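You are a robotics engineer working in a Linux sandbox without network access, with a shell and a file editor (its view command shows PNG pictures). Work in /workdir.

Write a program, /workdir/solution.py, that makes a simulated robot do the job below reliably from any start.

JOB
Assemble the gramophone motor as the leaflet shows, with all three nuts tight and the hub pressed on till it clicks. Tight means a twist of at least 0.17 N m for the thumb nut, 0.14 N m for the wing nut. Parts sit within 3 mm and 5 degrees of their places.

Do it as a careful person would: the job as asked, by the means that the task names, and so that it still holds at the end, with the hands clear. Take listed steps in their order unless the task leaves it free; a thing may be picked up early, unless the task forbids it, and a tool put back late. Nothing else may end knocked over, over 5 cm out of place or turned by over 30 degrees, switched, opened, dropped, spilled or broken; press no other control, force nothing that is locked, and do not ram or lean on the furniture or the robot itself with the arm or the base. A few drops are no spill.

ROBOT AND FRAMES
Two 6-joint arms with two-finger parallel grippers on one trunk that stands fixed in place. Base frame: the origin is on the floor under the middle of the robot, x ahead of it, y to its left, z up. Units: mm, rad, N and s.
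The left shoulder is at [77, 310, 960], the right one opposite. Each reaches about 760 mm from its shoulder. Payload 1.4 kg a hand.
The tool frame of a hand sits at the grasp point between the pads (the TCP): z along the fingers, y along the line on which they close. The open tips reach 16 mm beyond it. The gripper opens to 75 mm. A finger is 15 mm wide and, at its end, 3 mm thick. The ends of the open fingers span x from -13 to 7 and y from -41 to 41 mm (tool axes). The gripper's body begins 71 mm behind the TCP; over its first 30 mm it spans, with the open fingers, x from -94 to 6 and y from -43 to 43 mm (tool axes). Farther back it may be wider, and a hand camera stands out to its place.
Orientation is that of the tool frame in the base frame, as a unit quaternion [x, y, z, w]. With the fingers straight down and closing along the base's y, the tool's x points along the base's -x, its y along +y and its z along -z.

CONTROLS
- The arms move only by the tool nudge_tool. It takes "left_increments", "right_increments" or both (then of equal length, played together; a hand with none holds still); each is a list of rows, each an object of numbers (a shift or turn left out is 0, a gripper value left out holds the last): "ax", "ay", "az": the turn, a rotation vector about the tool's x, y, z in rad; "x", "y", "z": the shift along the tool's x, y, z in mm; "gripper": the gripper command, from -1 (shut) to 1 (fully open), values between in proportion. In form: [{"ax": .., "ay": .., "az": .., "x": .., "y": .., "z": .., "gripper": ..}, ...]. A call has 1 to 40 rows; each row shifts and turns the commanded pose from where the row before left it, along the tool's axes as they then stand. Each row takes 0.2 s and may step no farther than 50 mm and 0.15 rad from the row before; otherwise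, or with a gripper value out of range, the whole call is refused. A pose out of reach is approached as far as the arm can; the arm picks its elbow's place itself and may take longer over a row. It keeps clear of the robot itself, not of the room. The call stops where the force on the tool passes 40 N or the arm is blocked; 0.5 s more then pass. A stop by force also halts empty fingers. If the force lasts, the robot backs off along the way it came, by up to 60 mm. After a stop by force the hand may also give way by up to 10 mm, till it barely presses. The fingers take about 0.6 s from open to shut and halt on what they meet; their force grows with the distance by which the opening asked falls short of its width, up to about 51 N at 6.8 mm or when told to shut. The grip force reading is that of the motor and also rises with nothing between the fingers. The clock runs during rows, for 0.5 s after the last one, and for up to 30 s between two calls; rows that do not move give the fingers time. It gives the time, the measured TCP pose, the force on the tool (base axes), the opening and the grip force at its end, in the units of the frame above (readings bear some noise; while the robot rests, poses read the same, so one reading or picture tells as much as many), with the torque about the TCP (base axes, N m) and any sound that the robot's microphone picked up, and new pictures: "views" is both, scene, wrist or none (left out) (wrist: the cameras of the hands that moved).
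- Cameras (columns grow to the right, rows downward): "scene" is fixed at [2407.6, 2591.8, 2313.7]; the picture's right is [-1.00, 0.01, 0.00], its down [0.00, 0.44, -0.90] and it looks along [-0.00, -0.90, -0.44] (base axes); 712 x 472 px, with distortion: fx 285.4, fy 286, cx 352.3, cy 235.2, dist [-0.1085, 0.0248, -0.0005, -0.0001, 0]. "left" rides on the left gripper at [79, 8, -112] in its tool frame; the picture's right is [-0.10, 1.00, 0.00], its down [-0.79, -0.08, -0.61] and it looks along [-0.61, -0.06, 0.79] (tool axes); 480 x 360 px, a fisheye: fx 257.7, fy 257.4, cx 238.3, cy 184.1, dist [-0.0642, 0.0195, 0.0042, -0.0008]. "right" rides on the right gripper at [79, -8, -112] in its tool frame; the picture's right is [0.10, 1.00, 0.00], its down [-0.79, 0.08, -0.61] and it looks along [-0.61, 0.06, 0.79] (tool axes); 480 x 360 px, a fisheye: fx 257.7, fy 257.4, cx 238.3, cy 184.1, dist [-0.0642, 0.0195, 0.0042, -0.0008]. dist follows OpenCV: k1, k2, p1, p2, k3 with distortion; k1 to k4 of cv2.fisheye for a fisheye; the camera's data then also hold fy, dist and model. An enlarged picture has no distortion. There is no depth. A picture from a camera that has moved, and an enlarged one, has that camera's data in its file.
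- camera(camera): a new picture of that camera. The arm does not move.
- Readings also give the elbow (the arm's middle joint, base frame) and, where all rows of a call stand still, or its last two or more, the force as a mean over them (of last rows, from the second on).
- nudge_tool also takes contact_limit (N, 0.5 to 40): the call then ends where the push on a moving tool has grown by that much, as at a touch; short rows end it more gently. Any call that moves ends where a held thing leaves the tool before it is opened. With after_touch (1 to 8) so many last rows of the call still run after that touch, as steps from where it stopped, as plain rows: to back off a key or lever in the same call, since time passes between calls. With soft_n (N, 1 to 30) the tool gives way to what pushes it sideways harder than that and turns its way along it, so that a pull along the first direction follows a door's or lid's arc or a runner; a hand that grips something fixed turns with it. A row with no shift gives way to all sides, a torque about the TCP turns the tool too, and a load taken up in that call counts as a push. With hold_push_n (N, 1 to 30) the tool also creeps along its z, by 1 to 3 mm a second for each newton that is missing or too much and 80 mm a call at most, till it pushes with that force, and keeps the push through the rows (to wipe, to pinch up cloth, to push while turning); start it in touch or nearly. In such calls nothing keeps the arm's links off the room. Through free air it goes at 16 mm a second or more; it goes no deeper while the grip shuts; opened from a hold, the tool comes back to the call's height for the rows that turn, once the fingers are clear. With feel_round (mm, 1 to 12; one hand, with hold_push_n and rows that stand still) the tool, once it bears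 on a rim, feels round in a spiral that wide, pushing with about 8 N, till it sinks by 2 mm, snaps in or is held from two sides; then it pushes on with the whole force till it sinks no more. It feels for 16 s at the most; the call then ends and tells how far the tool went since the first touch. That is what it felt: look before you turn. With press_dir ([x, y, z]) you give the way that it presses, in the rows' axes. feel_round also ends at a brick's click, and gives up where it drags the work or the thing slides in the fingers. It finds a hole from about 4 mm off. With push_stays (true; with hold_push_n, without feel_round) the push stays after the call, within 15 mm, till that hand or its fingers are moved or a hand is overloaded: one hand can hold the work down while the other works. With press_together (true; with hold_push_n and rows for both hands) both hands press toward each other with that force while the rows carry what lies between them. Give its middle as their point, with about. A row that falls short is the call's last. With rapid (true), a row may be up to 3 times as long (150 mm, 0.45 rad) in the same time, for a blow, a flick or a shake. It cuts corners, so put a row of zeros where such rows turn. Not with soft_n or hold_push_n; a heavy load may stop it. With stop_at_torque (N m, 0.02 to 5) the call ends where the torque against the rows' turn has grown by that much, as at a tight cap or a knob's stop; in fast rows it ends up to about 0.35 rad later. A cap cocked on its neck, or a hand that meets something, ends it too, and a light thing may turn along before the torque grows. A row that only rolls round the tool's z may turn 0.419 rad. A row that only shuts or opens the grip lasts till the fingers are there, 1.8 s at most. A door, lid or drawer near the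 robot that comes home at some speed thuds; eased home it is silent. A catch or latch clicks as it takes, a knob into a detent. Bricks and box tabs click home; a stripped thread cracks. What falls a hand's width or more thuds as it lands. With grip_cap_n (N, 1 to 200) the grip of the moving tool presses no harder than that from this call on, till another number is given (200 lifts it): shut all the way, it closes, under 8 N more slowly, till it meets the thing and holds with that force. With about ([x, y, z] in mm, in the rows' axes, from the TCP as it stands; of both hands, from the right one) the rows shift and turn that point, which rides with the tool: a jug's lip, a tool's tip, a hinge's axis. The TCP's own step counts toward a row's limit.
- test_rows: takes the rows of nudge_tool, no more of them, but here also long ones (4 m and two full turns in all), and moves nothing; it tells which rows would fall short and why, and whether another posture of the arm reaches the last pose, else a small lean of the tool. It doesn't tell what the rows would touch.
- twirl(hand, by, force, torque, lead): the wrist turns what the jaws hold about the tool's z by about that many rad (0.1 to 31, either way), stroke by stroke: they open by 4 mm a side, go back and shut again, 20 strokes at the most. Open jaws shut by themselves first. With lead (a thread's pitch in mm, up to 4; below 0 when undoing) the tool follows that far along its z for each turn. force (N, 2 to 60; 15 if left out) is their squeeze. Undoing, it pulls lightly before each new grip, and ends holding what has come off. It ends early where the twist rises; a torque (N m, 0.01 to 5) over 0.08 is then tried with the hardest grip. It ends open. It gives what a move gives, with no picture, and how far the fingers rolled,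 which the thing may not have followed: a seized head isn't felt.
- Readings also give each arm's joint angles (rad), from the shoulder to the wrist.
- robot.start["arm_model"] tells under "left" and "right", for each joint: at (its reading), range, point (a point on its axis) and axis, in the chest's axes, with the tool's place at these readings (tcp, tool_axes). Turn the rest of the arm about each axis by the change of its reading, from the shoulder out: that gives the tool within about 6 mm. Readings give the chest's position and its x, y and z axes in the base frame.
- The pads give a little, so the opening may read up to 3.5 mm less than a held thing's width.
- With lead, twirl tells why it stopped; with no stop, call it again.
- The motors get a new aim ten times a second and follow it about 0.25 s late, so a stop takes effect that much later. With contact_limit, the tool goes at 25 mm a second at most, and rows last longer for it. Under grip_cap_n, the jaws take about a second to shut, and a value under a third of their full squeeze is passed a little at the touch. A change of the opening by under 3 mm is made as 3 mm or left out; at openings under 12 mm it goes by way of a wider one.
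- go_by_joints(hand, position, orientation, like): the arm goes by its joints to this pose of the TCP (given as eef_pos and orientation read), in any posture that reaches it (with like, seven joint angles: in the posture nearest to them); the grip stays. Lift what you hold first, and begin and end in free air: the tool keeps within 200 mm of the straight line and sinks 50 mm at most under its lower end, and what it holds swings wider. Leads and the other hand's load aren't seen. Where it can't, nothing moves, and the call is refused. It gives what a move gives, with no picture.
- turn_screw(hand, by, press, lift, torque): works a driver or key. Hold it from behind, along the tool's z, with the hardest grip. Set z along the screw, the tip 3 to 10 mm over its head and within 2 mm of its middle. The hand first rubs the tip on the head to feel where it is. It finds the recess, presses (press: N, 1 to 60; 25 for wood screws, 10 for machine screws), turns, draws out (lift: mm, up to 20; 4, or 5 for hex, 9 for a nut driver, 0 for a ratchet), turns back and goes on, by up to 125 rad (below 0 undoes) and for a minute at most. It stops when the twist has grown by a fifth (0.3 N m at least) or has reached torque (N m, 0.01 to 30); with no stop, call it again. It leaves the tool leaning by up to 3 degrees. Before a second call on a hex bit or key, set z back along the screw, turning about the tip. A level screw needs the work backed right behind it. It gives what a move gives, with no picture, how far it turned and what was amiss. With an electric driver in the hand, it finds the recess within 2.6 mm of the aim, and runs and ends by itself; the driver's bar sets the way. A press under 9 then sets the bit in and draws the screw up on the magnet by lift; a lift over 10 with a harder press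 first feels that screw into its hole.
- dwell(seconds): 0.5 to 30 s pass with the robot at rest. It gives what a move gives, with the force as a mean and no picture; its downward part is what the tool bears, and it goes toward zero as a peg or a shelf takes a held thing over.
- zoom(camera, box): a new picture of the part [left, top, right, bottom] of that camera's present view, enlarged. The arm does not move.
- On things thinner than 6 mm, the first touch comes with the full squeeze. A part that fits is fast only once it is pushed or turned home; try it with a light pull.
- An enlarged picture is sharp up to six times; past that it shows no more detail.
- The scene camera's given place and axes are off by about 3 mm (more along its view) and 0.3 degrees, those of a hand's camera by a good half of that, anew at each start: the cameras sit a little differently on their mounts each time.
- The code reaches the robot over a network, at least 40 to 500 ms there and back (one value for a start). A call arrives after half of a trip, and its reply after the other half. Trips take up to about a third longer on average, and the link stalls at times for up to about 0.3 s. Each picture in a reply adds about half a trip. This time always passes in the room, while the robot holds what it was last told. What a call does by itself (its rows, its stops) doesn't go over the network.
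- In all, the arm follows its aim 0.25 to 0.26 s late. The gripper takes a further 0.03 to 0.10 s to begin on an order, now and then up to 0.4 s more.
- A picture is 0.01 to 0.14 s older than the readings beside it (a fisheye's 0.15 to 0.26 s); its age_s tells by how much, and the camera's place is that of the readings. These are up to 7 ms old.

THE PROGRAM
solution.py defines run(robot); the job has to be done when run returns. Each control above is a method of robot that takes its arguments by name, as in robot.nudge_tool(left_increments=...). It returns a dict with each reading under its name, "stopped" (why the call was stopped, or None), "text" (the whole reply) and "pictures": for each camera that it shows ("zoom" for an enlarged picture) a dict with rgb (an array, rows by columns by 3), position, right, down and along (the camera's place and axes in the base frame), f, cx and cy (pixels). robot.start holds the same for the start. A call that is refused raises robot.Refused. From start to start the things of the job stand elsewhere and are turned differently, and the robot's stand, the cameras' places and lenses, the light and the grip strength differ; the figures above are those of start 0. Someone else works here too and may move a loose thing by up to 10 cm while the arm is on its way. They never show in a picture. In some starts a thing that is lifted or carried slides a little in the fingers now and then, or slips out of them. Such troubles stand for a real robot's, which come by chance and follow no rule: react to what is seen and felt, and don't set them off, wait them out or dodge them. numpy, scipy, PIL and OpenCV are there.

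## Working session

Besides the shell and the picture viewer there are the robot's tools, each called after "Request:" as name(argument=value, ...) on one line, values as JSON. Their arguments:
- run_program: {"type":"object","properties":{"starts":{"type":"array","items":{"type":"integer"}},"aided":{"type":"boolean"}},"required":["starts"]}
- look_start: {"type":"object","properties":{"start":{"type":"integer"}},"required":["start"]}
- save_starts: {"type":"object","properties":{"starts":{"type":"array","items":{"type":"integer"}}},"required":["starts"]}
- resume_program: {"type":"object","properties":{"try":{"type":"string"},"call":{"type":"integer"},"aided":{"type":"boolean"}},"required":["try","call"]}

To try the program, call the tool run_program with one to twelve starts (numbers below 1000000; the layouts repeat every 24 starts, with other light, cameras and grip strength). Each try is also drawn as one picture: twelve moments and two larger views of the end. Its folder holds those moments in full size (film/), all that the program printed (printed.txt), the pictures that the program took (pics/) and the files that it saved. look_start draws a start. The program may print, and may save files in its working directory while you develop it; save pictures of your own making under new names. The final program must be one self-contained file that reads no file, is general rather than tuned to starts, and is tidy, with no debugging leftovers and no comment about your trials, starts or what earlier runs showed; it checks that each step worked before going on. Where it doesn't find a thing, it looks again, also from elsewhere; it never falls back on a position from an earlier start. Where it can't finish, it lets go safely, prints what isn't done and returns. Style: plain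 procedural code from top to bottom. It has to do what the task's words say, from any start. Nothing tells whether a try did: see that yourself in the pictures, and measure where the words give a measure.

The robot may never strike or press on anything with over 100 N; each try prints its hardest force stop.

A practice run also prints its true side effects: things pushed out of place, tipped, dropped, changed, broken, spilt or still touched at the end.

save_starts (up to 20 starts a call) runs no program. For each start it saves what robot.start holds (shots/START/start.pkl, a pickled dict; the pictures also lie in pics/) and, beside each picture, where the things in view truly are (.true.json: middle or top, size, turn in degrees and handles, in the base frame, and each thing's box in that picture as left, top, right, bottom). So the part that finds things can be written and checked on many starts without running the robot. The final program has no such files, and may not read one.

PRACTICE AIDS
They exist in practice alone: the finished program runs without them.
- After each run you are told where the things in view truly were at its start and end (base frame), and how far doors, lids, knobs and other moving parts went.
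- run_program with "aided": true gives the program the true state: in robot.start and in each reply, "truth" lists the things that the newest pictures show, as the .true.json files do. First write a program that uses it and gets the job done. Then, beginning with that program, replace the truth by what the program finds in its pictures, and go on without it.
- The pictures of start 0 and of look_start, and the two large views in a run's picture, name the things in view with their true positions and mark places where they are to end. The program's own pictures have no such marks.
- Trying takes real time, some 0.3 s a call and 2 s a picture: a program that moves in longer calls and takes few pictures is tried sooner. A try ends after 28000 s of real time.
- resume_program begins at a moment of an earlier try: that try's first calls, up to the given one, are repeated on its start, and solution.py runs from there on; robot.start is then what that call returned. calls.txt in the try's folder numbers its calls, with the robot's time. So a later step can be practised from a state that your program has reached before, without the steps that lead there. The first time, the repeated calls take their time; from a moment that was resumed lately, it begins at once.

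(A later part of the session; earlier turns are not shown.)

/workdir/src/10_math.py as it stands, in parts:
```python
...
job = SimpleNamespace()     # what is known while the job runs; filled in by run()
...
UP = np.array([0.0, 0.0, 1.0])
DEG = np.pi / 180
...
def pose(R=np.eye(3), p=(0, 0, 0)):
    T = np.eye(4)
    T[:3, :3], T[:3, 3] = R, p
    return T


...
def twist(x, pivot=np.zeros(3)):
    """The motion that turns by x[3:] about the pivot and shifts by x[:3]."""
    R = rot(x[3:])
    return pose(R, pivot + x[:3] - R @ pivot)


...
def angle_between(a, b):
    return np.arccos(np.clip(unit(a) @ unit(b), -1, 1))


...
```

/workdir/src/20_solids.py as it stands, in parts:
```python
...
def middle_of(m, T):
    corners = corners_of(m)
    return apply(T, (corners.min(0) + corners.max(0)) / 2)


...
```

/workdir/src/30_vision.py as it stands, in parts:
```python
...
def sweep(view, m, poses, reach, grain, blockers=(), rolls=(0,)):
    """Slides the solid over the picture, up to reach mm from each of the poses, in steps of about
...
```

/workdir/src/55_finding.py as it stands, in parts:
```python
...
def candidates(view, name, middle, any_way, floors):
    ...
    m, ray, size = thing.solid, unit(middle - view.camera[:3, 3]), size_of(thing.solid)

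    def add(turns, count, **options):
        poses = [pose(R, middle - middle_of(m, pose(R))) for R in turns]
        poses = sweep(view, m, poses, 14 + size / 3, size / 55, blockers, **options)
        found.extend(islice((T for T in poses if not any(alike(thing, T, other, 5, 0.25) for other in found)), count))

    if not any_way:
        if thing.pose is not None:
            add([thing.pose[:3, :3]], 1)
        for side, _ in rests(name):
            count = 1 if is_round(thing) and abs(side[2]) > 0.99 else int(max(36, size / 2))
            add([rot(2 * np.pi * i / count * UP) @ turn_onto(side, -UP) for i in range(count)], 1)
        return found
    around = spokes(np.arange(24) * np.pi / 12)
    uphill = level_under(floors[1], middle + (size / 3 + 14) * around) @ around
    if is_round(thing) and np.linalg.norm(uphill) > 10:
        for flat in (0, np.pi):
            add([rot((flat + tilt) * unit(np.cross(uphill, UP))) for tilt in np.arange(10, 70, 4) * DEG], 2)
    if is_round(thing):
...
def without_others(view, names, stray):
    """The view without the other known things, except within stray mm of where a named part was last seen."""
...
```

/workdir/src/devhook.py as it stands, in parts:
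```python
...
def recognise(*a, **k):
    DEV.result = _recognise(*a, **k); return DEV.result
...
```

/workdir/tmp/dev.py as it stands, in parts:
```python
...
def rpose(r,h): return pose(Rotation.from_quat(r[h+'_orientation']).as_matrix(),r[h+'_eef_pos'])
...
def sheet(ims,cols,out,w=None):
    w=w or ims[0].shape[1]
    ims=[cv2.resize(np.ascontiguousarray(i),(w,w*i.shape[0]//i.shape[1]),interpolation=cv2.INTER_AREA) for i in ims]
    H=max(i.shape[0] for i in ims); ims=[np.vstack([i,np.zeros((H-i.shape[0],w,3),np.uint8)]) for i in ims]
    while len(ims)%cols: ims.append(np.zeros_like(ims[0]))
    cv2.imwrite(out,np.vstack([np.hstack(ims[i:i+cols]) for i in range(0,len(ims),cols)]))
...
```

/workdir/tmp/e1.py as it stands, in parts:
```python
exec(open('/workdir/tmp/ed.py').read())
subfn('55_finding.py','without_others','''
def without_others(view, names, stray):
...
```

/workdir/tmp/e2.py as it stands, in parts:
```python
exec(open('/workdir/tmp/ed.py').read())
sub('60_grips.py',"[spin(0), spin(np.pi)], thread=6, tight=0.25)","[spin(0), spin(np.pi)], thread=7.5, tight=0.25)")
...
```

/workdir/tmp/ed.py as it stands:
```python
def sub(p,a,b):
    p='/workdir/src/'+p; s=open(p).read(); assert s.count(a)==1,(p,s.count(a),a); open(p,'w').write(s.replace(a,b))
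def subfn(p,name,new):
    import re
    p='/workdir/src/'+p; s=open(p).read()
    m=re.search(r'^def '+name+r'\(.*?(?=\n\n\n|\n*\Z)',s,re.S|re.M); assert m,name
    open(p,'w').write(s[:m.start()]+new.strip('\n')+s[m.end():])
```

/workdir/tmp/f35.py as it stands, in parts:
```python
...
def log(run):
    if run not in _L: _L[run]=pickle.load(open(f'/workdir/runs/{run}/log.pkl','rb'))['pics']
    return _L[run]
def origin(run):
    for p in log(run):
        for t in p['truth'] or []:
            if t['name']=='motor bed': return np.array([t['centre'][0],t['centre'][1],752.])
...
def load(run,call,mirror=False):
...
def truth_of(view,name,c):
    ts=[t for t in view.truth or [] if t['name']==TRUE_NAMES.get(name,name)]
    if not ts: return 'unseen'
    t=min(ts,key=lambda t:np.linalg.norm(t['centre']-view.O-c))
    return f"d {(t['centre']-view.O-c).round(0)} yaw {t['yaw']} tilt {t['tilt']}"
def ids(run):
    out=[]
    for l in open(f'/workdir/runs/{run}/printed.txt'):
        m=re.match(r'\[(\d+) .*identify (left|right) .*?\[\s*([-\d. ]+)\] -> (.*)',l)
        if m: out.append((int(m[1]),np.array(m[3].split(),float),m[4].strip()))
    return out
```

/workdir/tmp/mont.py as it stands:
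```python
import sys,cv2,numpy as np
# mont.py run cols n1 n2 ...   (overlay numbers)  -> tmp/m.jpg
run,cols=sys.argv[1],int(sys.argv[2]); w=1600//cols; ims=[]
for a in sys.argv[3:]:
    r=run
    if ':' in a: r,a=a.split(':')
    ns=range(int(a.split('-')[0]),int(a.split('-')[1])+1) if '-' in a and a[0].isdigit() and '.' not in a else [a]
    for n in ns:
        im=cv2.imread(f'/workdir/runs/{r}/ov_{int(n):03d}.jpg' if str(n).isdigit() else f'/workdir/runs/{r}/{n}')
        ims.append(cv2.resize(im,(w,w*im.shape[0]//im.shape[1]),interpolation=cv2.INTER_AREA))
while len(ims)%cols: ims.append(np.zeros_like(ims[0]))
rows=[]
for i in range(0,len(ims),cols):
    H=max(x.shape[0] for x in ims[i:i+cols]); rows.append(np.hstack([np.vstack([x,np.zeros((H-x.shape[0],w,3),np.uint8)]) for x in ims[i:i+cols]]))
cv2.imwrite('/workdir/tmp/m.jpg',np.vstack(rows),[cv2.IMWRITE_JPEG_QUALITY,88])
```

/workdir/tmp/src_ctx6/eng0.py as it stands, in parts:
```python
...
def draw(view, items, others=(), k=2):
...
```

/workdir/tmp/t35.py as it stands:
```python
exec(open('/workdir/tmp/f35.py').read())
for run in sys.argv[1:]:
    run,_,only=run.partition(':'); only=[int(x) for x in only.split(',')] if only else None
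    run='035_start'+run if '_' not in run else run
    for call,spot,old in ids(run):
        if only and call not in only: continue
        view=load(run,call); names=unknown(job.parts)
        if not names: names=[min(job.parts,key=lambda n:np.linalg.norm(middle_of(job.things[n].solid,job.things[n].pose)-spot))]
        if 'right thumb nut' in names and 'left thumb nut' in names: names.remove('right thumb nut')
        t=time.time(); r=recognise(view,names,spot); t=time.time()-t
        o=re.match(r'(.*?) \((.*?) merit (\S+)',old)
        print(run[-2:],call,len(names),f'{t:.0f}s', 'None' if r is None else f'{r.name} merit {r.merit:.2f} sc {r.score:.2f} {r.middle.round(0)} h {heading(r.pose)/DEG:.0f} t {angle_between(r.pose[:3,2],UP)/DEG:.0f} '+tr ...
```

```bash
cd /workdir; tmp/g 038_start77 174 238 "ov[0-9]+ id" 130 | head -30
```

```text
[177] ov73 id right -> False (brake merit -0.20 score 0.16 [30.8 -245. 19.8] head -114 tilt 104 d [-21. 42. -4.] yaw 71.0 tilt 90)
[178] ov74 id right -> True (brake merit 0.47 score 0.50 [7.7 -204.1 17.6] head -41 tilt 94 d [2. 1. -2.] yaw 71.0 tilt 90)
[180] ov75 id right -> True (brake merit 0.57 score 0.60 [10.3 -205.4 16.5] head 40 tilt 84 d [-0. 2. -0.] yaw 71.0 tilt 90)
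[182] ov76 id right -> True (brake merit 0.57 score 0.66 [2.2 -203.8 17.6] head 12 tilt 89 d [8. 1. -2.] yaw 71.0 tilt 90)
[184] ov77 id right -> True (brake merit 0.70 score 0.74 [10.3 -202.6 19. ] head -15 tilt 82 d [-0. -0. -3.] yaw 71.0 tilt 90)
[186] ov78 id right -> True (brake merit 0.74 score 0.76 [11.3 -202.5 19.1] head -124 tilt 90 d [-1. -0. -3.] yaw 71.0 tilt 90)
[188] ov79 id right -> True (brake merit 0.60 score 0.62 [9.3 -204.1 17.5] head -44 tilt 90 d [1. 1. -1.] yaw 71.0 tilt 90)
[190] ov80 id right -> True (brake merit 0.40 score 0.50 [8.2 -235.2 51.7] head -14 tilt 164 d [2. 32. -36.] yaw 71.0 tilt 90)
[192] ov81 id right -> False (brake merit -1.48 score 0.36 [4756.7 -1257.5 -10.4] head 78 tilt 103 d [-4747. 1054. 26.] yaw 71.0 t
[195] ov83 id right -> True (brake merit 0.37 score 0.40 [24.2 -240.5 24.1] head -83 tilt 99 d [-14. 38. -8.] yaw 71.0 tilt 90)
[196] ov84 id right -> True (brake merit 0.61 score 0.67 [8.2 -203.6 17.1] head -111 tilt 90 d [2. 1. -1.] yaw 71.0 tilt 90)
[198] ov85 id right -> True (brake merit 0.59 score 0.61 [10. -203.7 16.6] head 45 tilt 85 d [0. 1. -1.] yaw 71.0 tilt 90)
[200] ov86 id right -> True (brake merit 0.58 score 0.66 [6.8 -203.1 17.4] head 11 tilt 89 d [3. 0. -1.] yaw 71.0 tilt 90)
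[202] ov87 id right -> True (brake merit 0.69 score 0.73 [10.3 -202.8 19.1] head -16 tilt 82 d [-0. -0. -3.] yaw 71.0 tilt 90)
[204] ov88 id right -> True (brake merit 0.78 score 0.80 [10.7 -202.4 17.8] head -35 tilt 91 d [-1. -1. -2.] yaw 71.0 tilt 90)
[206] ov89 id right -> True (brake merit 0.57 score 0.60 [9.3 -206.1 17.7] head 56 tilt 88 d [1. 3. -2.] yaw 71.0 tilt 90)
[208] ov90 id right -> True (brake merit 0.42 score 0.47 [54.2 -206.4 20.4] head -142 tilt 105 d [-44. 3. -4.] yaw 71.0 tilt 90)
[210] ov91 id right -> True (brake merit 0.61 score 0.63 [12.3 -201.8 17.6] head -93 tilt 90 d [-2. -1. -2.] yaw 71.0 tilt 90)
[212] ov92 id right -> True (brake merit 0.57 score 0.60 [5.1 -206.5 17.7] head 63 tilt 89 d [2. 1. -2.] yaw 71.0 tilt 90)
[214] ov93 id right -> True (brake merit 0.38 score 0.41 [7.7 -204. 17.8] head -40 tilt 88 d [-1. -2. -2.] yaw 71.0 tilt 90)
[216] ov94 id right -> True (brake merit 0.73 score 0.75 [7.2 -204.4 16. ] head -26 tilt 83 d [-0. -2. -0.] yaw 71.0 tilt 90)
[218] ov95 id right -> True (brake merit 0.56 score 0.60 [6.8 -208.1 16.7] head -68 tilt 89 d [0. 2. -1.] yaw 71.0 tilt 90)
[229] ov96 id right -> True (brake merit 0.57 score 0.62 [-11.9 -220.5 15. ] head -174 tilt 84 d [-2. 0. -0.] yaw 75.0 tilt 82)
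[231] ov97 id right -> True (brake merit 0.29 score 0.37 [27.4 -238.1 40.1] head -26 tilt 0 d [-41. 18. -25.] yaw 75.0 tilt 82)
[233] ov98 id right -> True (brake merit 0.42 score 0.52 [26. -238.2 36.1] head 47 tilt 0 d [-40. 18. -21.] yaw 75.0 tilt 82)
[235] ov99 id right -> True (brake merit 0.40 score 0.48 [-9.3 -233.4 41.4] head 2 tilt 85 d [-5. 13. -26.] yaw 75.0 tilt 82)
[237] ov100 id right -> True (brake merit 0.57 score 0.64 [-18.3 -218.7 15.1] head 1 tilt 84 d [4. -1. -0.] yaw 75.0 tilt 82)
```

```bash
cd /workdir; python3 tmp/mont.py 038_start77 3 75 78 80 90 97 98
```

```text
(no output)
```

View /workdir/tmp/m.jpg

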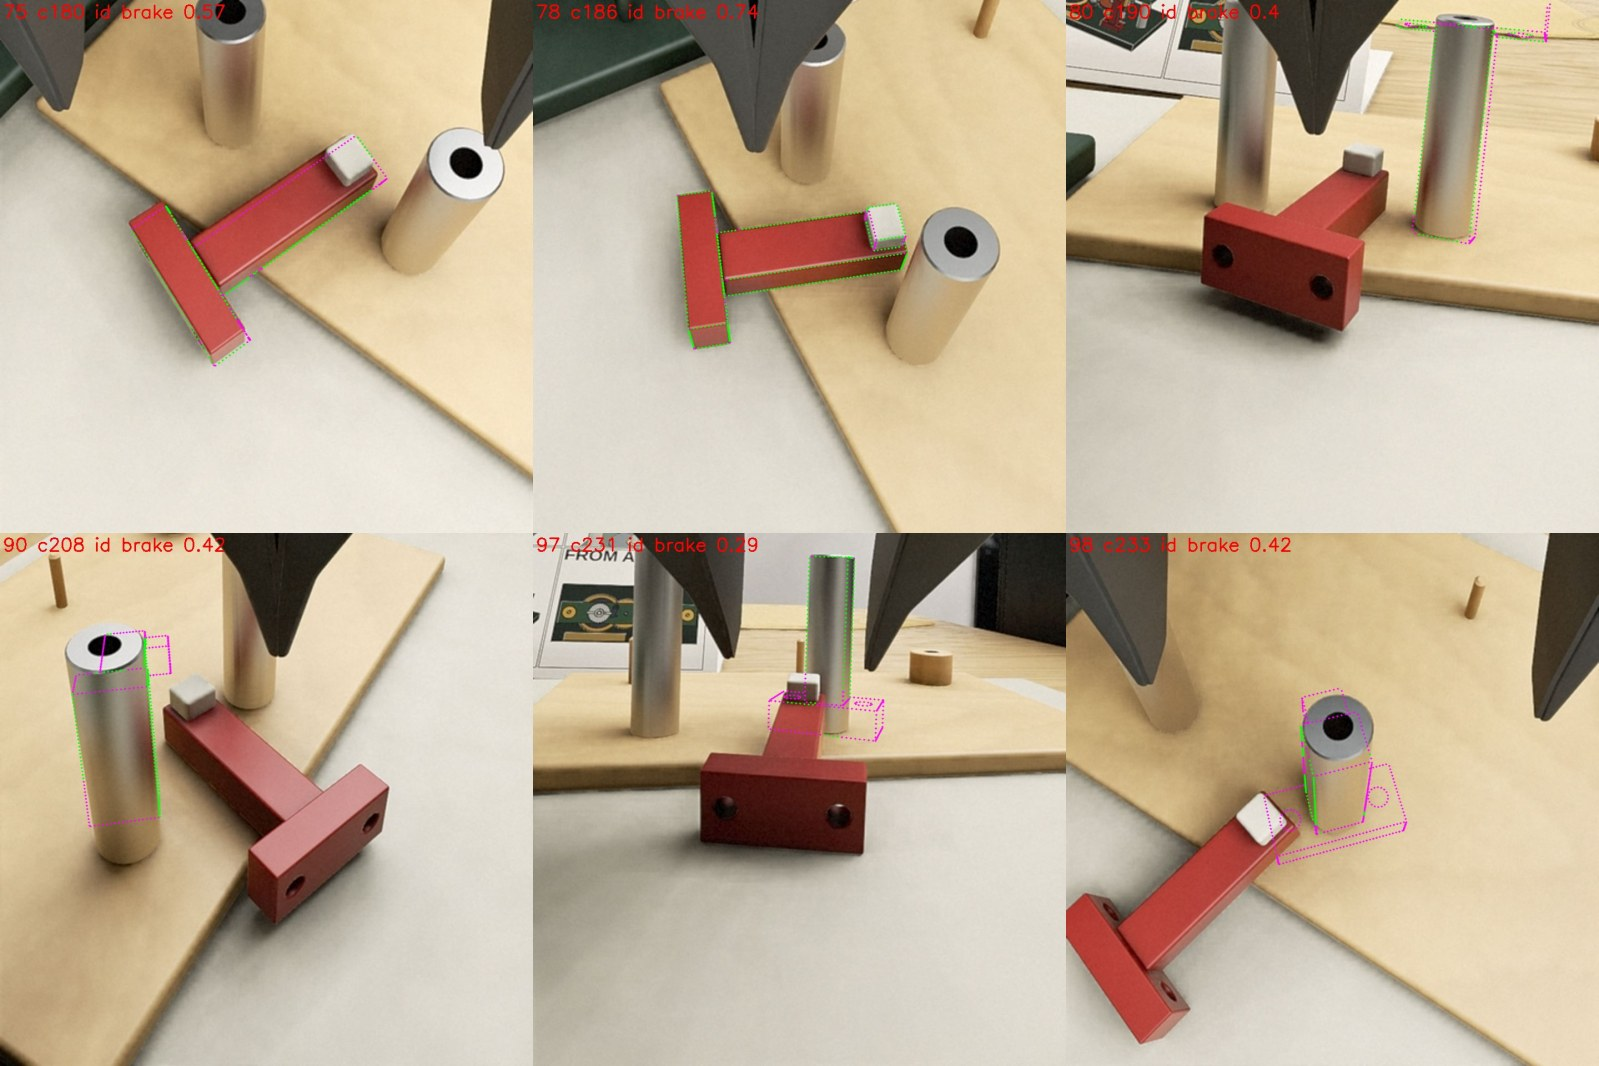

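```bash
cd /workdir; sed -n 1,192p src/25_things.py
```

```text
# ---------------------------------------------------------------- the things of the job
# Each stands on z = 0, and a part's origin lies on the axis of its bore. The bed's own frame (x away
# from the robot, y to its left) is the frame in which all the work is planned.

STUD, ARBOR, WHEEL_POST, BUSH, GOVERNOR_POST = 100.0, 50.0, 5.0, -31.0, -59.0     # y on the bed
PLATE_TOP, WASHER_TOP, BRIDGE_LEVEL, BRIDGE_TOP = 16.0, 18.0, 78.0, 86.0          # z on the bed
BRAKE_X, BRAKE_PINS = -31.0, (-46.0, -72.0)
PAWL_PIN, STOP_PIN = (10.9, 23.5), (-5.0, 20.55)
BOARD_TOP, TABLE_TOP = 0.0, -12.0
BOARD = (-140.0, 160.0, -400.0, 400.0)                                            # the board under the bed
PEGS = {'spindle': (40, -75), 'second wheel': (40, 75), 'governor': (40, -5), 'brake': (-35, -65),
        'left pillar': (-40, 60), 'right pillar': (-40, 0)}                       # places on the peg board


def make_bed():
    m = solid()
    add_box(m, -54.6, 54.6, -119.6, 119.6, 0.4, 15.6, dark=True, crease=0)
    label = oblong(-52, -38, 0, 100, PLATE_TOP)
    for a, b in zip(label, np.roll(label, -1, 0)):
        add_line(m, a, b, UP, UP, bright=unit(np.cross(UP, b - a)))
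    add_hull(m, np.vstack([label - 2 * UP, label - UP]))
    for y in (STUD, -STUD):
        add_post(m, 0, y, 3, PLATE_TOP, 103, 1.5, 2)
    for y, washer, radius, top, point, tip in ((ARBOR, 7.95, 4, 105, 1.6, 2.95), (WHEEL_POST, 6.95, 3, 85, 2, 1.2),
                                               (GOVERNOR_POST, 6.35, 2.45, 85, 2, 1)):
        add_lathe(m, [(washer, PLATE_TOP), (washer, WASHER_TOP), (0, WASHER_TOP)], 0, y)
        add_post(m, 0, y, radius, WASHER_TOP, top, point, tip)
    add_lathe(m, [(7.9, PLATE_TOP), (7.9, 36), (0, 36)], 0, BUSH)
    add_bore(m, 0, BUSH, 36, 3.6)
    for y in BRAKE_PINS:
        add_post(m, BRAKE_X, y, 2.25, PLATE_TOP, 25.1, 1.5, 1.4)
    return m


def make_barrel():
    m = solid()
    add_gear(m, 72, spur(34.75, 37), 0, 4)
    add_lathe(m, [(29, 4), (29, 30.7), (0, 30.7)])
    add_lathe(m, [(8.8, 30.7), (8.8, 32), (0, 32)])
    add_bore(m, 0, 0, 32, 4.25)
    add_bore(m, 0, 0, 0, 4.25, facing=-1)
    return m


def make_spindle():
    m = solid()
    add_lathe(m, [(0, 0), (2, 0), (3.45, 2), (3.45, 21.5)])
    add_gear(m, 44, spur(20.9, 22.6), 21.5, 25.3)
    add_lathe(m, [(3.45, 25.3), (3.45, 35)])
    add_lathe(m, [(8.7, 35), (8.7, 48)])
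    add_lathe(m, [(8, 48), (3.45, 48), (3.45, 86.6), (2, 90), (0, 90)])
    return m


def make_second_wheel():
    m = solid()
    add_lathe(m, [(9.9, 0), (9.9, 8)])
    add_lathe(m, [(6.3, 8), (6.3, 36)])
    add_gear(m, 56, spur(27, 28.85), 35.8, 39.75)
    add_lathe(m, [(8.85, 39.75), (8.85, 55.7), (0, 55.7)])
    add_bore(m, 0, 0, 55.9, 3.3)
    return m


def make_governor():
    m = solid()
    add_lathe(m, [(0, 0), (5, 0), (5, 17), (6.7, 17), (6.7, 27), (4.75, 27), (4.75, 50.6)])
    add_rod(m, 0, 0, 13, 37, 47)
    add_lathe(m, [(0, 50.6), (16, 50.6), (16, 58), (0, 58)])
    add_bore(m, 0, 0, 58, 2.55)
    return m


def make_brake():
    m = solid()
    add_box(m, -8.8, 8.8, -18.85, 18.85, 0, 10)
    add_box(m, -5.75, 6.8, -6.8, 6.8, 10, 61)
    add_box(m, 6.8, 14, -4.8, 4.8, 52, 60)
    for y in (-13, 13):
        add_bore(m, 0, y, 10, 2.9)
    return m


def make_pillar():
    m = solid()
    add_lathe(m, [(0, 0.2), (8, 0.2), (8, 61.8), (0, 61.8)])
    add_bore(m, 0, 0, 62, 3.3)
    add_bore(m, 0, 0, 0, 3.3, facing=-1)
    return m


def make_bridge():
    m = solid()
    add_box(m, -20, 20, -116, 116, 0, 8)
    for y, radius in ((STUD, 3.45), (-STUD, 3.45), (ARBOR, 4.45), (WHEEL_POST, 3.5), (BUSH, 4.35), (GOVERNOR_POST, 2.95)):
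        add_bore(m, 0, y, 8, radius)
    add_post(m, *PAWL_PIN, 2.15, 8, 19, 1.1, 1.1)
    add_post(m, *STOP_PIN, 1.5, 8, 15, 1, 0.6)
    return m


def make_thumb_nut():
    m = solid()
    add_lathe(m, [(0, 0), (7, 0), (7, 4.2)])
    add_lathe(m, [(11.7, 4.2), (11.7, 13.8)])
    add_gear(m, 24, [(-0.4, 11.45), (-0.18, 11.93), (0.18, 11.93), (0.4, 11.45)], 4.2, 13.8)
    add_bore(m, 0, 0, 14, 3.35)
    add_bore(m, 0, 0, 0, 3.35, facing=-1)
    return m


def make_ratchet():
    m = solid()
    add_gear(m, 24, [(0, 17.25), (0.2, 20.1)], 0, 8, uprights=True)
    add_bore(m, 0, 0, 8, 4.35)
    add_bore(m, 0, 0, 0, 4.35, facing=-1)
    return m


def make_pawl():
    m = solid()
    add_lathe(m, [(0, 0), (5.45, 0), (5.45, 10), (0, 10)])
    m.edges = m.edges[m.edges[:, 0] < 3.6]
    add_prism(m, [(3.4, -3.7, 0), (20.8, -1.7, 0), (18.7, 3.3, 0), (3.4, 4.45, 0)], (0, 0, 10), skip=(3,))
    add_bore(m, 0, 0, 10, 2.45)
    add_bore(m, 0, 0, 0, 2.45, facing=-1)
    return m


def make_wing_nut():
    m = solid()
    add_lathe(m, [(0, 0), (8, 0), (8, 11.5), (0, 11.5)])
    m.lumps = [np.vstack([8.3 * spokes(np.arange(8) * np.pi / 4) + z * UP for z in (0, 11.5)])]
    add_bore(m, 0, 0, 11.5, 4.25)
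    add_bore(m, 0, 0, 0, 4.25, facing=-1)
    wing = [(7.7, 2.3), (19.8, 8.4), (20.9, 10), (20.9, 18.7), (18.8, 21), (12.5, 20.5), (7.7, 12)]
    for side in (1, -1):
        add_prism(m, [(-2, side * y, z) for y, z in wing], (4, 0, 0), skip=(6,))
    return m


def make_hub():
    m = solid()
    add_lathe(m, [(0, 0), (10.8, 0), (10.8, 12.6), (24, 12.6), (24, 20.8), (0, 20.8)])
    add_lathe(m, [(22.2, 20.8), (22.2, 21.8), (0, 21.8)])
    add_lathe(m, [(9, 21.8), (3.5, 21.8), (3.5, 29.5), (1.5, 32), (0, 32)])
    return m


def make_peg_board():
    m = solid()
    add_box(m, -69.6, 69.6, -109.6, 109.6, 0.4, 7.6, crease=0.3)
    m.hulls[0] = m.hulls[0] @ shift(0, 0, 2)
    add_lathe(m, [(11, 8), (11, 24), (0, 24)], *PEGS['spindle'])
    m.lumps.pop()
    for x, y, _ in np.r_[PEGS['spindle'], 0] + 8 * spokes(np.arange(8) * np.pi / 4):
        add_rod(m, x, y, 3, 8, 24)
    for name in ('second wheel', 'governor', 'left pillar', 'right pillar'):
        add_rod(m, *PEGS[name], 2.8, 8, 30)
    return m


def make_bridge_rest():
    m = solid()
    for y in (-80, 80):
        add_box(m, -30, 30, y - 5, y + 5, 0, 10)
    add_box(m, -5, 5, -75, 75, 0, 10)
    return m


def make_leaflet():
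    """A sheet that leans back on its foot; its bulk rises in steps."""
    m = solid()
    add_prism(m, [(0, -210, 0), (140, -210, 265), (144, -210, 263), (5, -210, 0)], (0, 420, 0))
    add_box(m, 3, 193, -210, 210, 0, 2)
    m.lumps = [np.vstack([oblong(x, 193, -210, 210, z) for z in (0, (x + 7) * 265 / 140)]) for x in range(0, 140, 7)]
    return m


def make_board():
    m = solid()
    add_box(m, *BOARD, TABLE_TOP, BOARD_TOP)
    m.hulls[0] = m.hulls[0] @ shift(0, 0, 2)
    return m


def make_unexplored():
    """The room that is left free till the bench has been looked over."""
    m = solid()
    m.lumps = [oblong(*BOARD, 100)] + [oblong(188 + 8 * step, 520, -290, 220, 14 * (step + 1)) for step in range(24)]
    return m
```

```bash
cd /workdir; cat src/30_vision.py
```

```text
# ---------------------------------------------------------------- fitting solids to pictures

def make_view(rgb, f, centre, camera):
    """A pinhole picture with its colour gradients; camera is the camera's pose."""
    smooth = cv2.GaussianBlur(rgb.astype(np.float32), (0, 0), 1.0)
    gradient = np.dstack([cv2.Sobel(smooth, -1, dx, 1 - dx, scale=0.125) for dx in (1, 0)])
    faint = 1.5 + 2.5 * np.median(np.linalg.norm(gradient, axis=2))
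    return SimpleNamespace(rgb=rgb, smooth=smooth, gx=gradient[..., :3].copy(), gy=gradient[..., 3:].copy(),
                           keep=np.ones(rgb.shape[:2], np.float32), faint=faint, f=f,
                           centre=np.array(centre, float), camera=camera, blockers=[])


def project(view, points):
    q = apply(inv(view.camera), points)
    return view.f * q[..., :2] / np.maximum(q[..., 2:], 1.0) + view.centre


def ray_through(view, pixel):
    flat = (np.asarray(pixel) - view.centre) / view.f
    return unit(flat @ view.camera[:3, :2].T + view.camera[:3, 2])


def on_level(view, pixel, level):
    """Where the line of sight through a pixel comes down to a level."""
    eye, ray = view.camera[:3, 3], ray_through(view, pixel)
    return eye + ray * (level - eye[2]) / np.minimum(ray[..., 2:], -0.01)


def pixel_size(view, point):
    return np.linalg.norm(point - view.camera[:3, 3]) / view.f


def behind(view, m, T, points):
    return hidden(m, apply(inv(T), view.camera[:3, 3]), apply(inv(T), points))


def in_sight(view, points, blockers=()):
    pixels = project(view, points)
    seen = ((pixels > 3) & (pixels < np.array(view.rgb.shape[1::-1]) - 4)).all(1)
    seen &= apply(inv(view.camera), points)[:, 2] > 20
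    for m, T in list(view.blockers) + list(blockers):
        seen[seen] = ~behind(view, m, T, points[seen])
    return seen


def own_outline(m, eye, spacing):
    """The edge samples of a solid that show from the eye, with round flanks moved to their limbs."""
    edges = m.edges[::max(1, int(spacing / SAMPLE))].copy()
    rays = eye - edges[:, POINT]
    faces = ((rays * edges[:, FACE_A]).sum(1) > 0).astype(int) + ((rays * edges[:, FACE_B]).sum(1) > 0)
    edges[:, CREASE] = np.where(edges[:, LIMB] != 0, 1, np.choose(faces, [0, 1, edges[:, CREASE]]))
    edges, rays = edges[edges[:, CREASE] > 0], rays[edges[:, CREASE] > 0] * [1, 1, 0]
    radius, far = edges[:, LIMB:LIMB + 1], np.linalg.norm(rays, axis=1)[:, None] + 1e-9
    sine = np.minimum(abs(radius) / far, 1)
    edges[:, POINT] += (np.cross(UP, rays) * radius * np.sqrt(1 - sine ** 2) + rays * abs(radius) * sine) / far
    edges = edges[sine[:, 0] < 1]
    return edges[~hidden(m, eye, edges[:, POINT])]


def outline(view, m, T, blockers=(), spacing=3.0):
    """The visible edge samples of a solid at pose T, about spacing pixels apart."""
    size = pixel_size(view, apply(T, m.edges[::20, POINT].mean(0)))
    edges = own_outline(m, apply(inv(T), view.camera[:3, 3]), spacing * size)
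    return edges[in_sight(view, apply(T, edges[:, POINT]), blockers)]


def in_picture(view, edges, T):
    """Pixels and normals of edge samples, and how a shift in space moves each along its normal."""
    M = inv(view.camera) @ T
    q, along = apply(M, edges[:, POINT]), edges[:, ALONG] @ M[:3, :3].T
    tangent = along[:, :2] * q[:, 2:] - q[:, :2] * along[:, 2:]
    normals = unit(tangent[:, ::-1] * [-1, 1])
    slope = np.c_[normals, -(normals * q[:, :2]).sum(1) / q[:, 2]] * view.f / q[:, 2:]
    return view.f * q[:, :2] / q[:, 2:] + view.centre, normals, slope @ view.camera[:3, :3].T


def nearest_edges(view, pixels, normals, brighter, width):
    """For each sample the offset along its normal to the best edge within about width pixels, and
    how clear that edge is, from 0 to 1."""
    reach = int(np.ceil(2.5 * width)) + 1
    steps = np.arange(-reach, reach + 1)
    line = pixels[:, None] + steps[:, None] * normals[:, None]
    grids = [(line + k * normals[:, None, ::-1] * [-1, 1]).astype(np.float32) for k in (-1.0, 1.0)]
    gx, gy = (sum(cv2.remap(g, grid, None, cv2.INTER_LINEAR) for grid in grids) / 2 for g in (view.gx, view.gy))
    across = gx * normals[:, None, :1] + gy * normals[:, None, 1:]
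    power = (across ** 2).sum(2)
    clear = power / (power + view.faint ** 2) * (power / ((gx ** 2 + gy ** 2).sum(2) + 1e-6)) ** 4
    clear *= np.where(across.sum(2) * brighter[:, None] < 0, 0.1, 1)
    clear *= cv2.remap(view.keep, line.astype(np.float32), None, cv2.INTER_NEAREST)
    size = np.sqrt(power)
    a, b, c = size[:, :-2], size[:, 1:-1], size[:, 2:]
    peak = (b > a) & (b >= c)
    offsets = steps[1:-1] + peak * 0.5 * (a - c) / np.minimum(a - 2 * b + c, -1e-6)
    clear = peak * clear[:, 1:-1] * np.exp(-0.5 * (offsets / width) ** 2)
    best = np.arange(len(clear)), clear.argmax(1)
    return offsets[best], clear[best]


def matches(view, edges, T, width):
    pixels, normals, slope = in_picture(view, edges, T)
    brighter = (slope * (edges[:, BRIGHT] @ T[:3, :3].T)).sum(1)
    return (slope, *nearest_edges(view, pixels, normals, brighter, width))


def outline_in_phase(view, m, T, blockers):
    """The outline, with the teeth turned as the picture shows them."""
    phases = tooth_phases(outline(view, m, T, blockers), 8)
    return phases[0] if len(phases) == 1 else max(phases, key=lambda edges: matches(view, edges, T, 1.5)[2].sum())


def fit(views, m, T, spread, pivot=None, blockers=(), search=2.0, prior=None, axes=np.eye(3)):
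    """Moves a solid from pose T onto the edges in the pictures, looking about search mm far. spread tells
    how far its shift along the axes and its turn about them, at the pivot, may lie from the prior."""
    prior = T if prior is None else prior
    middle = apply(prior, corners_of(m).mean(0))
    pivot = middle if pivot is None else np.asarray(pivot, float)
    scaled = np.kron(np.eye(2), axes) / spread
    belief = scaled @ scaled.T
    reaches = search * np.array([1, 1, 0.7, 0.5, 0.35, 0.2, 0.1, 0.1])
    for i, reach in enumerate(reaches):
        if i in (0, 2, 4, 6):
            shown = [outline_in_phase(view, m, T, blockers) for view in views]
        info, pull, found, total = np.zeros((6, 6)), np.zeros(6), 0.0, 0.0
        for view, edges in zip(views, shown):
            if len(edges) == 0:
                continue
            width = np.clip(reach / pixel_size(view, middle), 1.2, 14) if i < 7 else 1.3
            slope, offsets, clear = matches(view, edges, T, width)
            J = np.c_[slope, np.cross(apply(T, edges[:, POINT]) - pivot, slope)]
            weights = clear * edges[:, CREASE] / (width + 0.5) ** 2
            info += J.T @ (J * weights[:, None])
            pull += J.T @ (weights * offsets)
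            found, total = found + clear @ edges[:, CREASE], total + edges[:, CREASE].sum()
        step = np.linalg.solve(info + belief, pull - belief @ untwist(T @ inv(prior), pivot))
        T = twist(step, pivot) @ T
    return SimpleNamespace(pose=T, score=found / (total + 10), found=found, total=total, info=info, pivot=pivot)


def thorough_fit(views, m, T, spread, steps, **options):
    """A fit that is begun again from each of the steps away, as like edges side by side can mislead it."""
    options = {'prior': T, **options}
    best = fit(views, m, T, spread, **options)
    for step in steps:
        for way in (1, -1):
            other = fit(views, m, pose(p=way * np.asarray(step)) @ best.pose, spread, **options)
            if other.score > best.score + 0.005:
                best = other
                break
    return best


def edge_maps(view, shrink):
    """How well an edge of each of twelve directions fits near each pixel of the shrunk picture."""
    small, keep = (cv2.resize(picture, None, fx=1 / shrink, fy=1 / shrink, interpolation=cv2.INTER_AREA)
                   for picture in (view.smooth, view.keep))
    gx, gy = (cv2.Sobel(small, -1, dx, 1 - dx, scale=0.125) for dx in (1, 0))
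    whole = (gx ** 2 + gy ** 2).sum(2) + 1e-6
    faint = 5 + 3 * np.sqrt(np.median(whole))
    maps = []
    for angle in np.arange(12) * np.pi / 12:
        power = ((gx * float(np.cos(angle)) + gy * float(np.sin(angle))) ** 2).sum(2)
        clear = (keep > 0.8) * power / (power + faint ** 2) * (power / whole) ** 4
        maps.append(cv2.GaussianBlur(cv2.dilate(clear, np.ones((3, 3))), (0, 0), 0.8))
    return np.array(maps, np.float32)


def sweep(view, m, poses, reach, grain, blockers=(), rolls=(0,)):
    """Slides the solid over the picture, up to reach mm from each of the poses, in steps of about
    grain mm, and rolls it about the line of sight. Gives the best poses, the very best first."""
    eye, middle = view.camera[:3, 3], middle_of(m, np.eye(4))
    size = pixel_size(view, apply(poses[0], middle))
    shrink = max(1.0, grain / size)
    span = int(reach / size / shrink) + 1
    maps = np.pad(edge_maps(view, shrink), ((0, 0), (span, span + 1), (span, span + 1)))
    windows = np.lib.stride_tricks.sliding_window_view(maps, (2 * span + 1,) * 2, axis=(1, 2))
    results, last = [], np.array(windows.shape[2:0:-1]) - 1
    for unrolled in poses:
        edges = outline(view, m, unrolled, blockers, spacing=2.5 * shrink)
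        pitches = edges[:, TOOTH] * np.linalg.norm(edges[:, :2], axis=1)
        phases = tooth_phases(edges[(pitches == 0) | (pitches > 3 * grain)], 3)
        for roll in rolls:
            T = turned(unrolled, rot(roll * unit(apply(unrolled, middle) - eye)), eye)
            pixels, normals, _ = in_picture(view, np.vstack(phases), T)
            u, v = np.clip(np.round((pixels + 0.5) / shrink - 0.5).astype(int), 0, last).T.reshape(2, len(phases), -1)
            direction = np.round(np.arctan2(normals[:, 1], normals[:, 0]) * 12 / np.pi).astype(int) % 12
            scores = windows[direction.reshape(u.shape), v, u].sum(1).max(0) / (len(phases[0]) + 10)
            results.append((scores.max(), np.unravel_index(scores.argmax(), scores.shape)[::-1], T))
    found = []
    for _, place, T in sorted(results, key=lambda result: -result[0])[:60]:
        here = project(view, apply(T, middle))
        turn = turn_onto(ray_through(view, here), ray_through(view, here + (np.array(place) - span) * shrink))
        found.append(turned(T, turn, eye))
    return found


def without_lines(view, length):
    """The view without its straight edges that are longer than so many pixels, and the pixels of
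    the clear edges that are left."""
    dx, dy = ((8 * g).astype(np.int16) for g in (view.gx, view.gy))
    v, u = np.nonzero(cv2.Canny(dx, dy, 6 * view.faint, 12 * view.faint, L2gradient=True))
    gx, gy = view.gx[v, u], view.gy[v, u]
    normals = np.arctan2(2 * (gx * gy).sum(1), (gx * gx - gy * gy).sum(1)) / 2
    straight = np.zeros(view.keep.shape, np.uint8)
    for angle in np.arange(360) * np.pi / 360:
        i = np.flatnonzero(abs(wrap(normals - angle, np.pi)) < 0.12)
        levels = np.round(u[i] * np.cos(angle) + v[i] * np.sin(angle)).astype(int) + 2000
        votes = np.convolve(np.bincount(levels, minlength=3), [1, 1, 1], 'same')
        i = i[votes[levels] > length * max(abs(np.cos(angle)), abs(np.sin(angle)))]
        straight[v[i], u[i]] = 1
    keep = view.keep * (1 - cv2.dilate(straight, np.ones((7, 7))))
    return SimpleNamespace(**{**vars(view), 'keep': keep}), np.c_[u, v][keep[v, u] > 0]
```

```bash
cd /workdir; cat > tmp/e3.py <<'E'
exec(open('/workdir/tmp/ed.py').read())
sub('55_finding.py','''        if thing.pose is not None:
            add([thing.pose[:3, :3]], 1)
''','''        if thing.pose is not None:
            found.append(sweep(view, m, [thing.pose], 8, size / 55, blockers)[0])
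            add([thing.pose[:3, :3]], 1)
''')
E
python3 tmp/e3.py; OMP_NUM_THREADS=1 python3 tmp/t35.py 038_start77:182,186,190,208,214,229,231,233,235,237
```

```text
77 182 1 4s brake merit 0.57 sc 0.66 [   2. -204.   18.] h 12 t 89 d [ 8.  1. -2.] yaw 71.0 tilt 90 | old ('brake', '0.57')
77 186 1 3s brake merit 0.74 sc 0.76 [  11. -203.   19.] h -124 t 90 d [-1. -0. -3.] yaw 71.0 tilt 90 | old ('brake', '0.74')
77 190 1 4s brake merit 0.40 sc 0.50 [   8. -235.   52.] h -14 t 164 d [  2.  32. -36.] yaw 71.0 tilt 90 | old ('brake', '0.40')
77 208 1 4s brake merit 0.42 sc 0.47 [  54. -206.   20.] h -142 t 105 d [-44.   3.  -4.] yaw 71.0 tilt 90 | old ('brake', '0.42')
77 214 1 4s brake merit 0.38 sc 0.41 [   8. -204.   18.] h -40 t 88 d [-1. -2. -2.] yaw 71.0 tilt 90 | old ('brake', '0.38')
77 229 1 2s brake merit 0.57 sc 0.62 [ -12. -221.   15.] h -174 t 84 d [-2.  1. -0.] yaw 75.0 tilt 82 | old ('brake', '0.57')
77 231 1 3s brake merit 0.34 sc 0.61 [ -14. -219.   16.] h 170 t 83 d [-0. -1. -1.] yaw 75.0 tilt 82 | old ('brake', '0.29')
77 233 1 4s brake merit 0.42 sc 0.52 [  26. -238.   36.] h 47 t 0 d [-40.  18. -21.] yaw 75.0 tilt 82 | old ('brake', '0.42')
77 235 1 4s brake merit 0.40 sc 0.48 [  -9. -233.   41.] h 2 t 85 d [ -5.  13. -26.] yaw 75.0 tilt 82 | old ('brake', '0.40')
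77 237 1 2s brake merit 0.57 sc 0.64 [ -18. -219.   15.] h 1 t 84 d [ 4. -1. -0.] yaw 75.0 tilt 82 | old ('brake', '0.57')
```

```bash
cd /workdir; cat > tmp/t40.py <<'E'
exec(open('/workdir/tmp/f35.py').read())
run,name=sys.argv[1],sys.argv[2]
ims=[]
for call in map(int,sys.argv[3:]):
    view=load(run,call); th=job.things[name]; spot=[s for c,s,o in ids(run) if c==call][0]
    _r=rested; R=[]
    def rested(*a):
        r=_r(*a); R.extend(r); 
        for x in r: x.m0=x.merit
        return r
    r=recognise(view,[name],spot); rested=_r
    print(call,'last',middle_of(th.solid,th.pose).round(0))
    for x in sorted(R,key=lambda x:-x.score)[:4]: print(f'   merit {x.merit:.2f} ({x.m0:.2f}) sc {x.score:.2f}/{x.total:.0f} {x.middle.round(0)} t {angle_between(x.pose[:3,2],UP)/DEG:.0f} '+truth_of(view,name,x.middle))
    v=without_others(view,[name],10); v.rgb=(view.rgb*(0.35+0.65*v.keep[...,None])).astype(np.uint8)
    ims.append(draw(v,[(th.solid,R[0].pose)],text=str(call)))
sheet(ims,len(ims),'tmp/m.jpg',500)
E
OMP_NUM_THREADS=1 python3 tmp/t40.py 038_start77 brake 190 208 231
```

```text
190 last [   9. -204.   17.]
   merit 0.31 (0.67) sc 0.69/715 [  12. -203.   19.] t 90 d [-2.  0. -3.] yaw 71.0 tilt 90
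   merit 0.28 (0.64) sc 0.69/715 [  12. -203.   19.] t 90 d [-2.  0. -3.] yaw 71.0 tilt 90
   merit 0.36 (0.56) sc 0.65/632 [   5. -203.   18.] t 89 d [ 5.  0. -2.] yaw 71.0 tilt 90
   merit 0.38 (0.59) sc 0.65/632 [   5. -203.   18.] t 89 d [ 5.  0. -2.] yaw 71.0 tilt 90
208 last [   9. -206.   19.]
   merit -0.08 (-0.08) sc 0.60/390 [  41. -186.   31.] t 130 d [-31. -17. -15.] yaw 71.0 tilt 90
   merit 0.42 (0.42) sc 0.47/594 [  54. -206.   20.] t 105 d [-44.   3.  -4.] yaw 71.0 tilt 90
   merit 0.28 (0.28) sc 0.45/290 [  51. -203.   24.] t 92 d [-41.  -0.  -8.] yaw 71.0 tilt 90
   merit -1.01 (-0.47) sc 0.41/450 [  34. -179.   37.] t 179 d [-24. -24. -21.] yaw 71.0 tilt 90
231 last [ -12. -220.   15.]
   merit 0.34 (0.55) sc 0.61/748 [ -14. -219.   16.] t 83 d [-0. -1. -1.] yaw 75.0 tilt 82
   merit -0.10 (-0.02) sc 0.45/471 [  19. -235.   43.] t 120 d [-33.  15. -28.] yaw 75.0 tilt 82
   merit 0.03 (0.18) sc 0.44/334 [  26. -236.   42.] t 40 d [-40.  16. -27.] yaw 75.0 tilt 82
   merit 0.09 (0.36) sc 0.42/724 [ -11. -220.   17.] t 88 d [-3. -0. -2.] yaw 75.0 tilt 82
```

View /workdir/tmp/m.jpg

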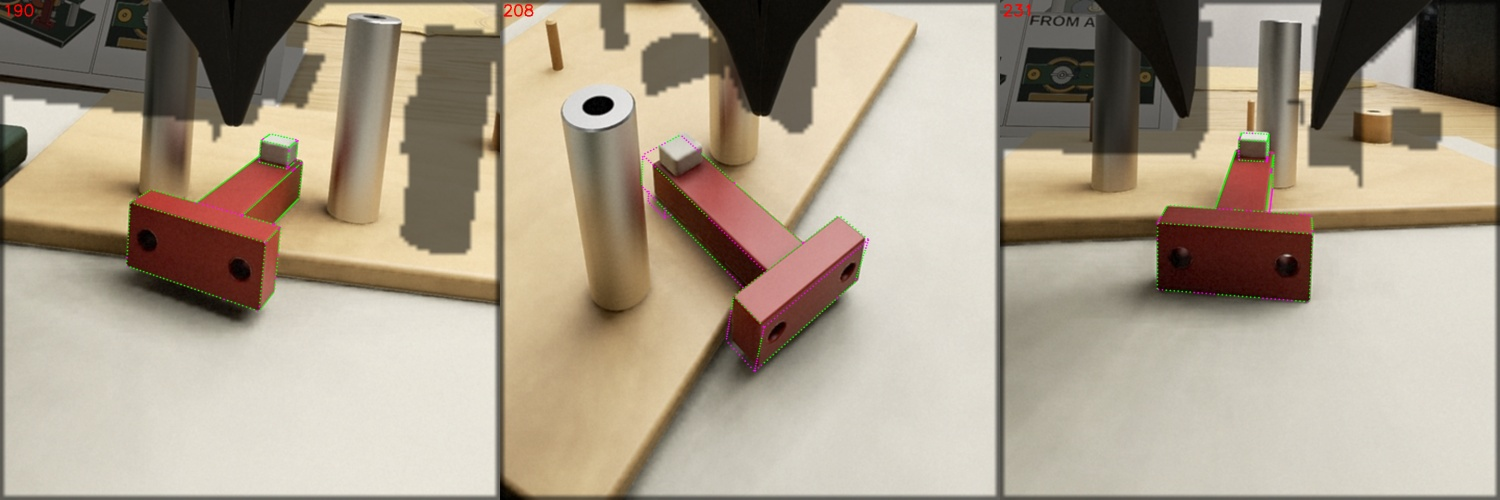

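```bash
cd /workdir; cat > tmp/pb.py <<'E'
exec(open('/workdir/tmp/f35.py').read())
for run in sys.argv[1:]:
    O=origin(run); out=[]; last=None
    for p in log(run):
        ts=[np.array(t['centre'])-O for t in p['truth'] or [] if t['name']=='pillar' and t['centre'][2]<795]
        P=p['poses'].get('right pillar',(None,))[0]
        if ts and P is not None and not p['poses']['right pillar'][1]:
            c=middle_of(job.things['right pillar'].solid,P); t=min(ts,key=lambda t:np.linalg.norm(t-c))
            s=f"{t[:2].round(0)}{(t-c)[:2].round(0)}"
            if s!=last: out.append(f"{p['call']}:{s}"); last=s
    print(run[-2:],' '.join(out)[:330].replace('. ',' ').replace('.]',']'))
E
python3 tmp/pb.py $(cd runs; ls -d 038_start*)
```

```text
72 46:[  25 -260][3 2] 199:[  24 -260][2 2] 216:[  24 -260][3 0]
76 50:[  25 -260][-1  1] 62:[  25 -200][-1 61] 73:[  25 -260][-1  1] 249:[  24 -260][-2  1] 275:[  24 -260][-1  0]
77 46:[  25 -260][-1  1] 176:[  30 -236][ 4 25] 212:[  27 -239][ 1 22] 229:[  26 -239][-0 22] 250:[  34 -238][ 8 23] 305:[  53 -236][27 25] 319:[  53 -235][27 26] 339:[  53 -235][-1  1] 341:[  53 -235][-1 -2]
78 46:[  25 -260][-6  5] 243:[  25 -260][2 2]
79 46:[  25 -260][1 1] 265:[  25 -260][ 2 -1]
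80 46:[  25 -260][3 1] 232:[  24 -260][2 1] 252:[  24 -260][ 1 -0]
81 46:[  25 -260][0 1] 200:[  24 -260][-1  1] 218:[  24 -260][-0  0]
82 46:[  25 -260][-0  2] 240:[  25 -260][0 2]
83 46:[  25 -260][1 2] 209:[  25 -261][1 1] 225:[  25 -261][1 0]
84 46:[  25 -260][-6  9] 317:[  25 -260][-2  3] 329:[  25 -260][-3  7] 331:[  25 -260][-1  3]
86 46:[  25 -260][4 2] 239:[  25 -260][6 1]
93 46:[  25 -260][-1  2] 207:[  25 -260][1 1]
```

```bash
cd /workdir; python3 - <<'E'
exec(open('/workdir/tmp/f35.py').read())
run='038_start77'; O=origin(run); last=None
for p in log(run):
    for t in p['truth'] or []:
        if 'peg' in t['name'] or 'stand' in t['name']:
            s=f"{t['name']} {(np.array(t['centre'])-O).round(0)} {t['yaw']}"
            if s!=last: print(p['call'],s); last=s
print({t['name'] for p in log(run) for t in p['truth'] or []})
E
tmp/f 038_start77 163 176 200
```

```text
44 peg board [  65. -260.   15.] -90.0
180 peg board [  70. -235.   15.] -90.0
212 peg board [  66. -239.   15.] -89.0
250 peg board [  74. -237.   15.] -88.0
305 peg board [  93. -236.   15.] -90.0
588 peg board [  92. -235.   15.] -90.0
{'spring barrel', 'motor bed', 'motor bridge', 'bridge rest', 'pillar', 'ratchet wheel', 'wing nut', 'second wheel', 'turntable spindle', 'speed brake', 'peg board', 'pawl', 'thumb nut', 'repair board', 'governor', 'turntable hub', 'motor leaflet'}
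[163 t=280] ov69 HEIGHT governor -0.0 score 0.60 [-0.4 -59.6 47. ] head 75 tilt 0 TRUE [0. -59. 47.] d [0. 1. 0.] yaw -15.0 tilt 0
[163 t=280] checkpoint governor
[163 t=280] PLAN brake right cost 2.4 leans 25 25 from [33.4 -325.72 38.5 ] to SEAT
[164 t=284] travel right miss [0.2 -1.3 1.6 -0.1 -0.3 -0.5] gap 33.9 
[165 t=284] ov70 refit right brake score 0.79/892 moved [0.1 1. 2.3 0.3 -0.6 -0. ] [33.5 -324.7 40.8] head -0 tilt 1 TRUE [32. -325. 38.] d [-2. -0. -3.] yaw -90.0 tilt 0
[167 t=286] ov71 refit right brake score 0.79/889 moved [-0.2 2. 0.1 0.1 -0.6 0.7] [33.4 -322.7 40.8] head 0 tilt 1 TRUE [32. -325. 38.] d [-1. -2. -3.] yaw -90.0 tilt 0
[168 t=287] steer drop 0.0 miss [-0.6 1.3 -1.4 0.1 -0.3 0.3] z 64.5 slack 1.2 Fz -0.6
[170 t=290] took brake True gap 12.6 grip force 58.8
[171 t=290] STOPPED stopped in row 10 (right hand): the held thing left the tool
[174 t=297] FIND brake [-1.17 -112.41 152.15]
[175 t=299] travel right miss [1.5 -1.6 -1.9 -0. 0.4 -0.3] gap 74.9 
[176 t=299] ov72 spots [(76, -268), (-18, -216), (0, -130), (-4, -180), (130, -324), (32, -236), (32, -172), (116, -244), (-48, -116), (-50, 130), (58, -120), (-166, 70)]
```

```bash
cd /workdir; python3 - <<'E'
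exec(open('/workdir/tmp/f35.py').read())
run='038_start77'; O=origin(run)
L=pickle.load(open(f'runs/{run}/log.pkl','rb'))['moves']
for m in L:
    if m['call'] in (169,170,171,172):
        r=m['rep']; T=rpose(r,'right')
        if m['call']==171:
            A=prev
            for w in m['args']['right_increments']:
                A=A@twist(np.array([w.get(k,0) for k in ('x','y','z','ax','ay','az')])); print('   ',(A[:3,3]-O).round(0))
        print(m['call'],T[:3,3]-O,r['clock'],r['right_finger_gap'],r['right_ft_force'],r.get('heard')); prev=T
E
```

```text
169 [  26.6 -326.2   61. ] 288.2 13.0 [-1.0, 0.4, 0.4] None
170 [  25.1 -326.2  103.3] 290.2 12.6 [-0.8, 0.5, -0.8] None
    [  24. -322.  116.]
    [  26. -299.  134.]
    [  26. -270.  136.]
    [  24. -241.  136.]
    [  20. -212.  136.]
    [  15. -183.  137.]
    [   9. -158.  150.]
    [   2. -137.  169.]
    [  -8. -110.  171.]
    [-20. -83. 171.]
    [-32. -60. 161.]
    [-34. -58. 133.]
    [-34. -57. 104.]
    [-34. -57.  89.]
171 [  -6.4 -112.6  173.3] 293.2 0.0 [0.1, 0.5, -0.7] None
172 [  -6.4 -112.6  173.3] 294.2 0.0 [0.2, -0.6, 0.3] None
```

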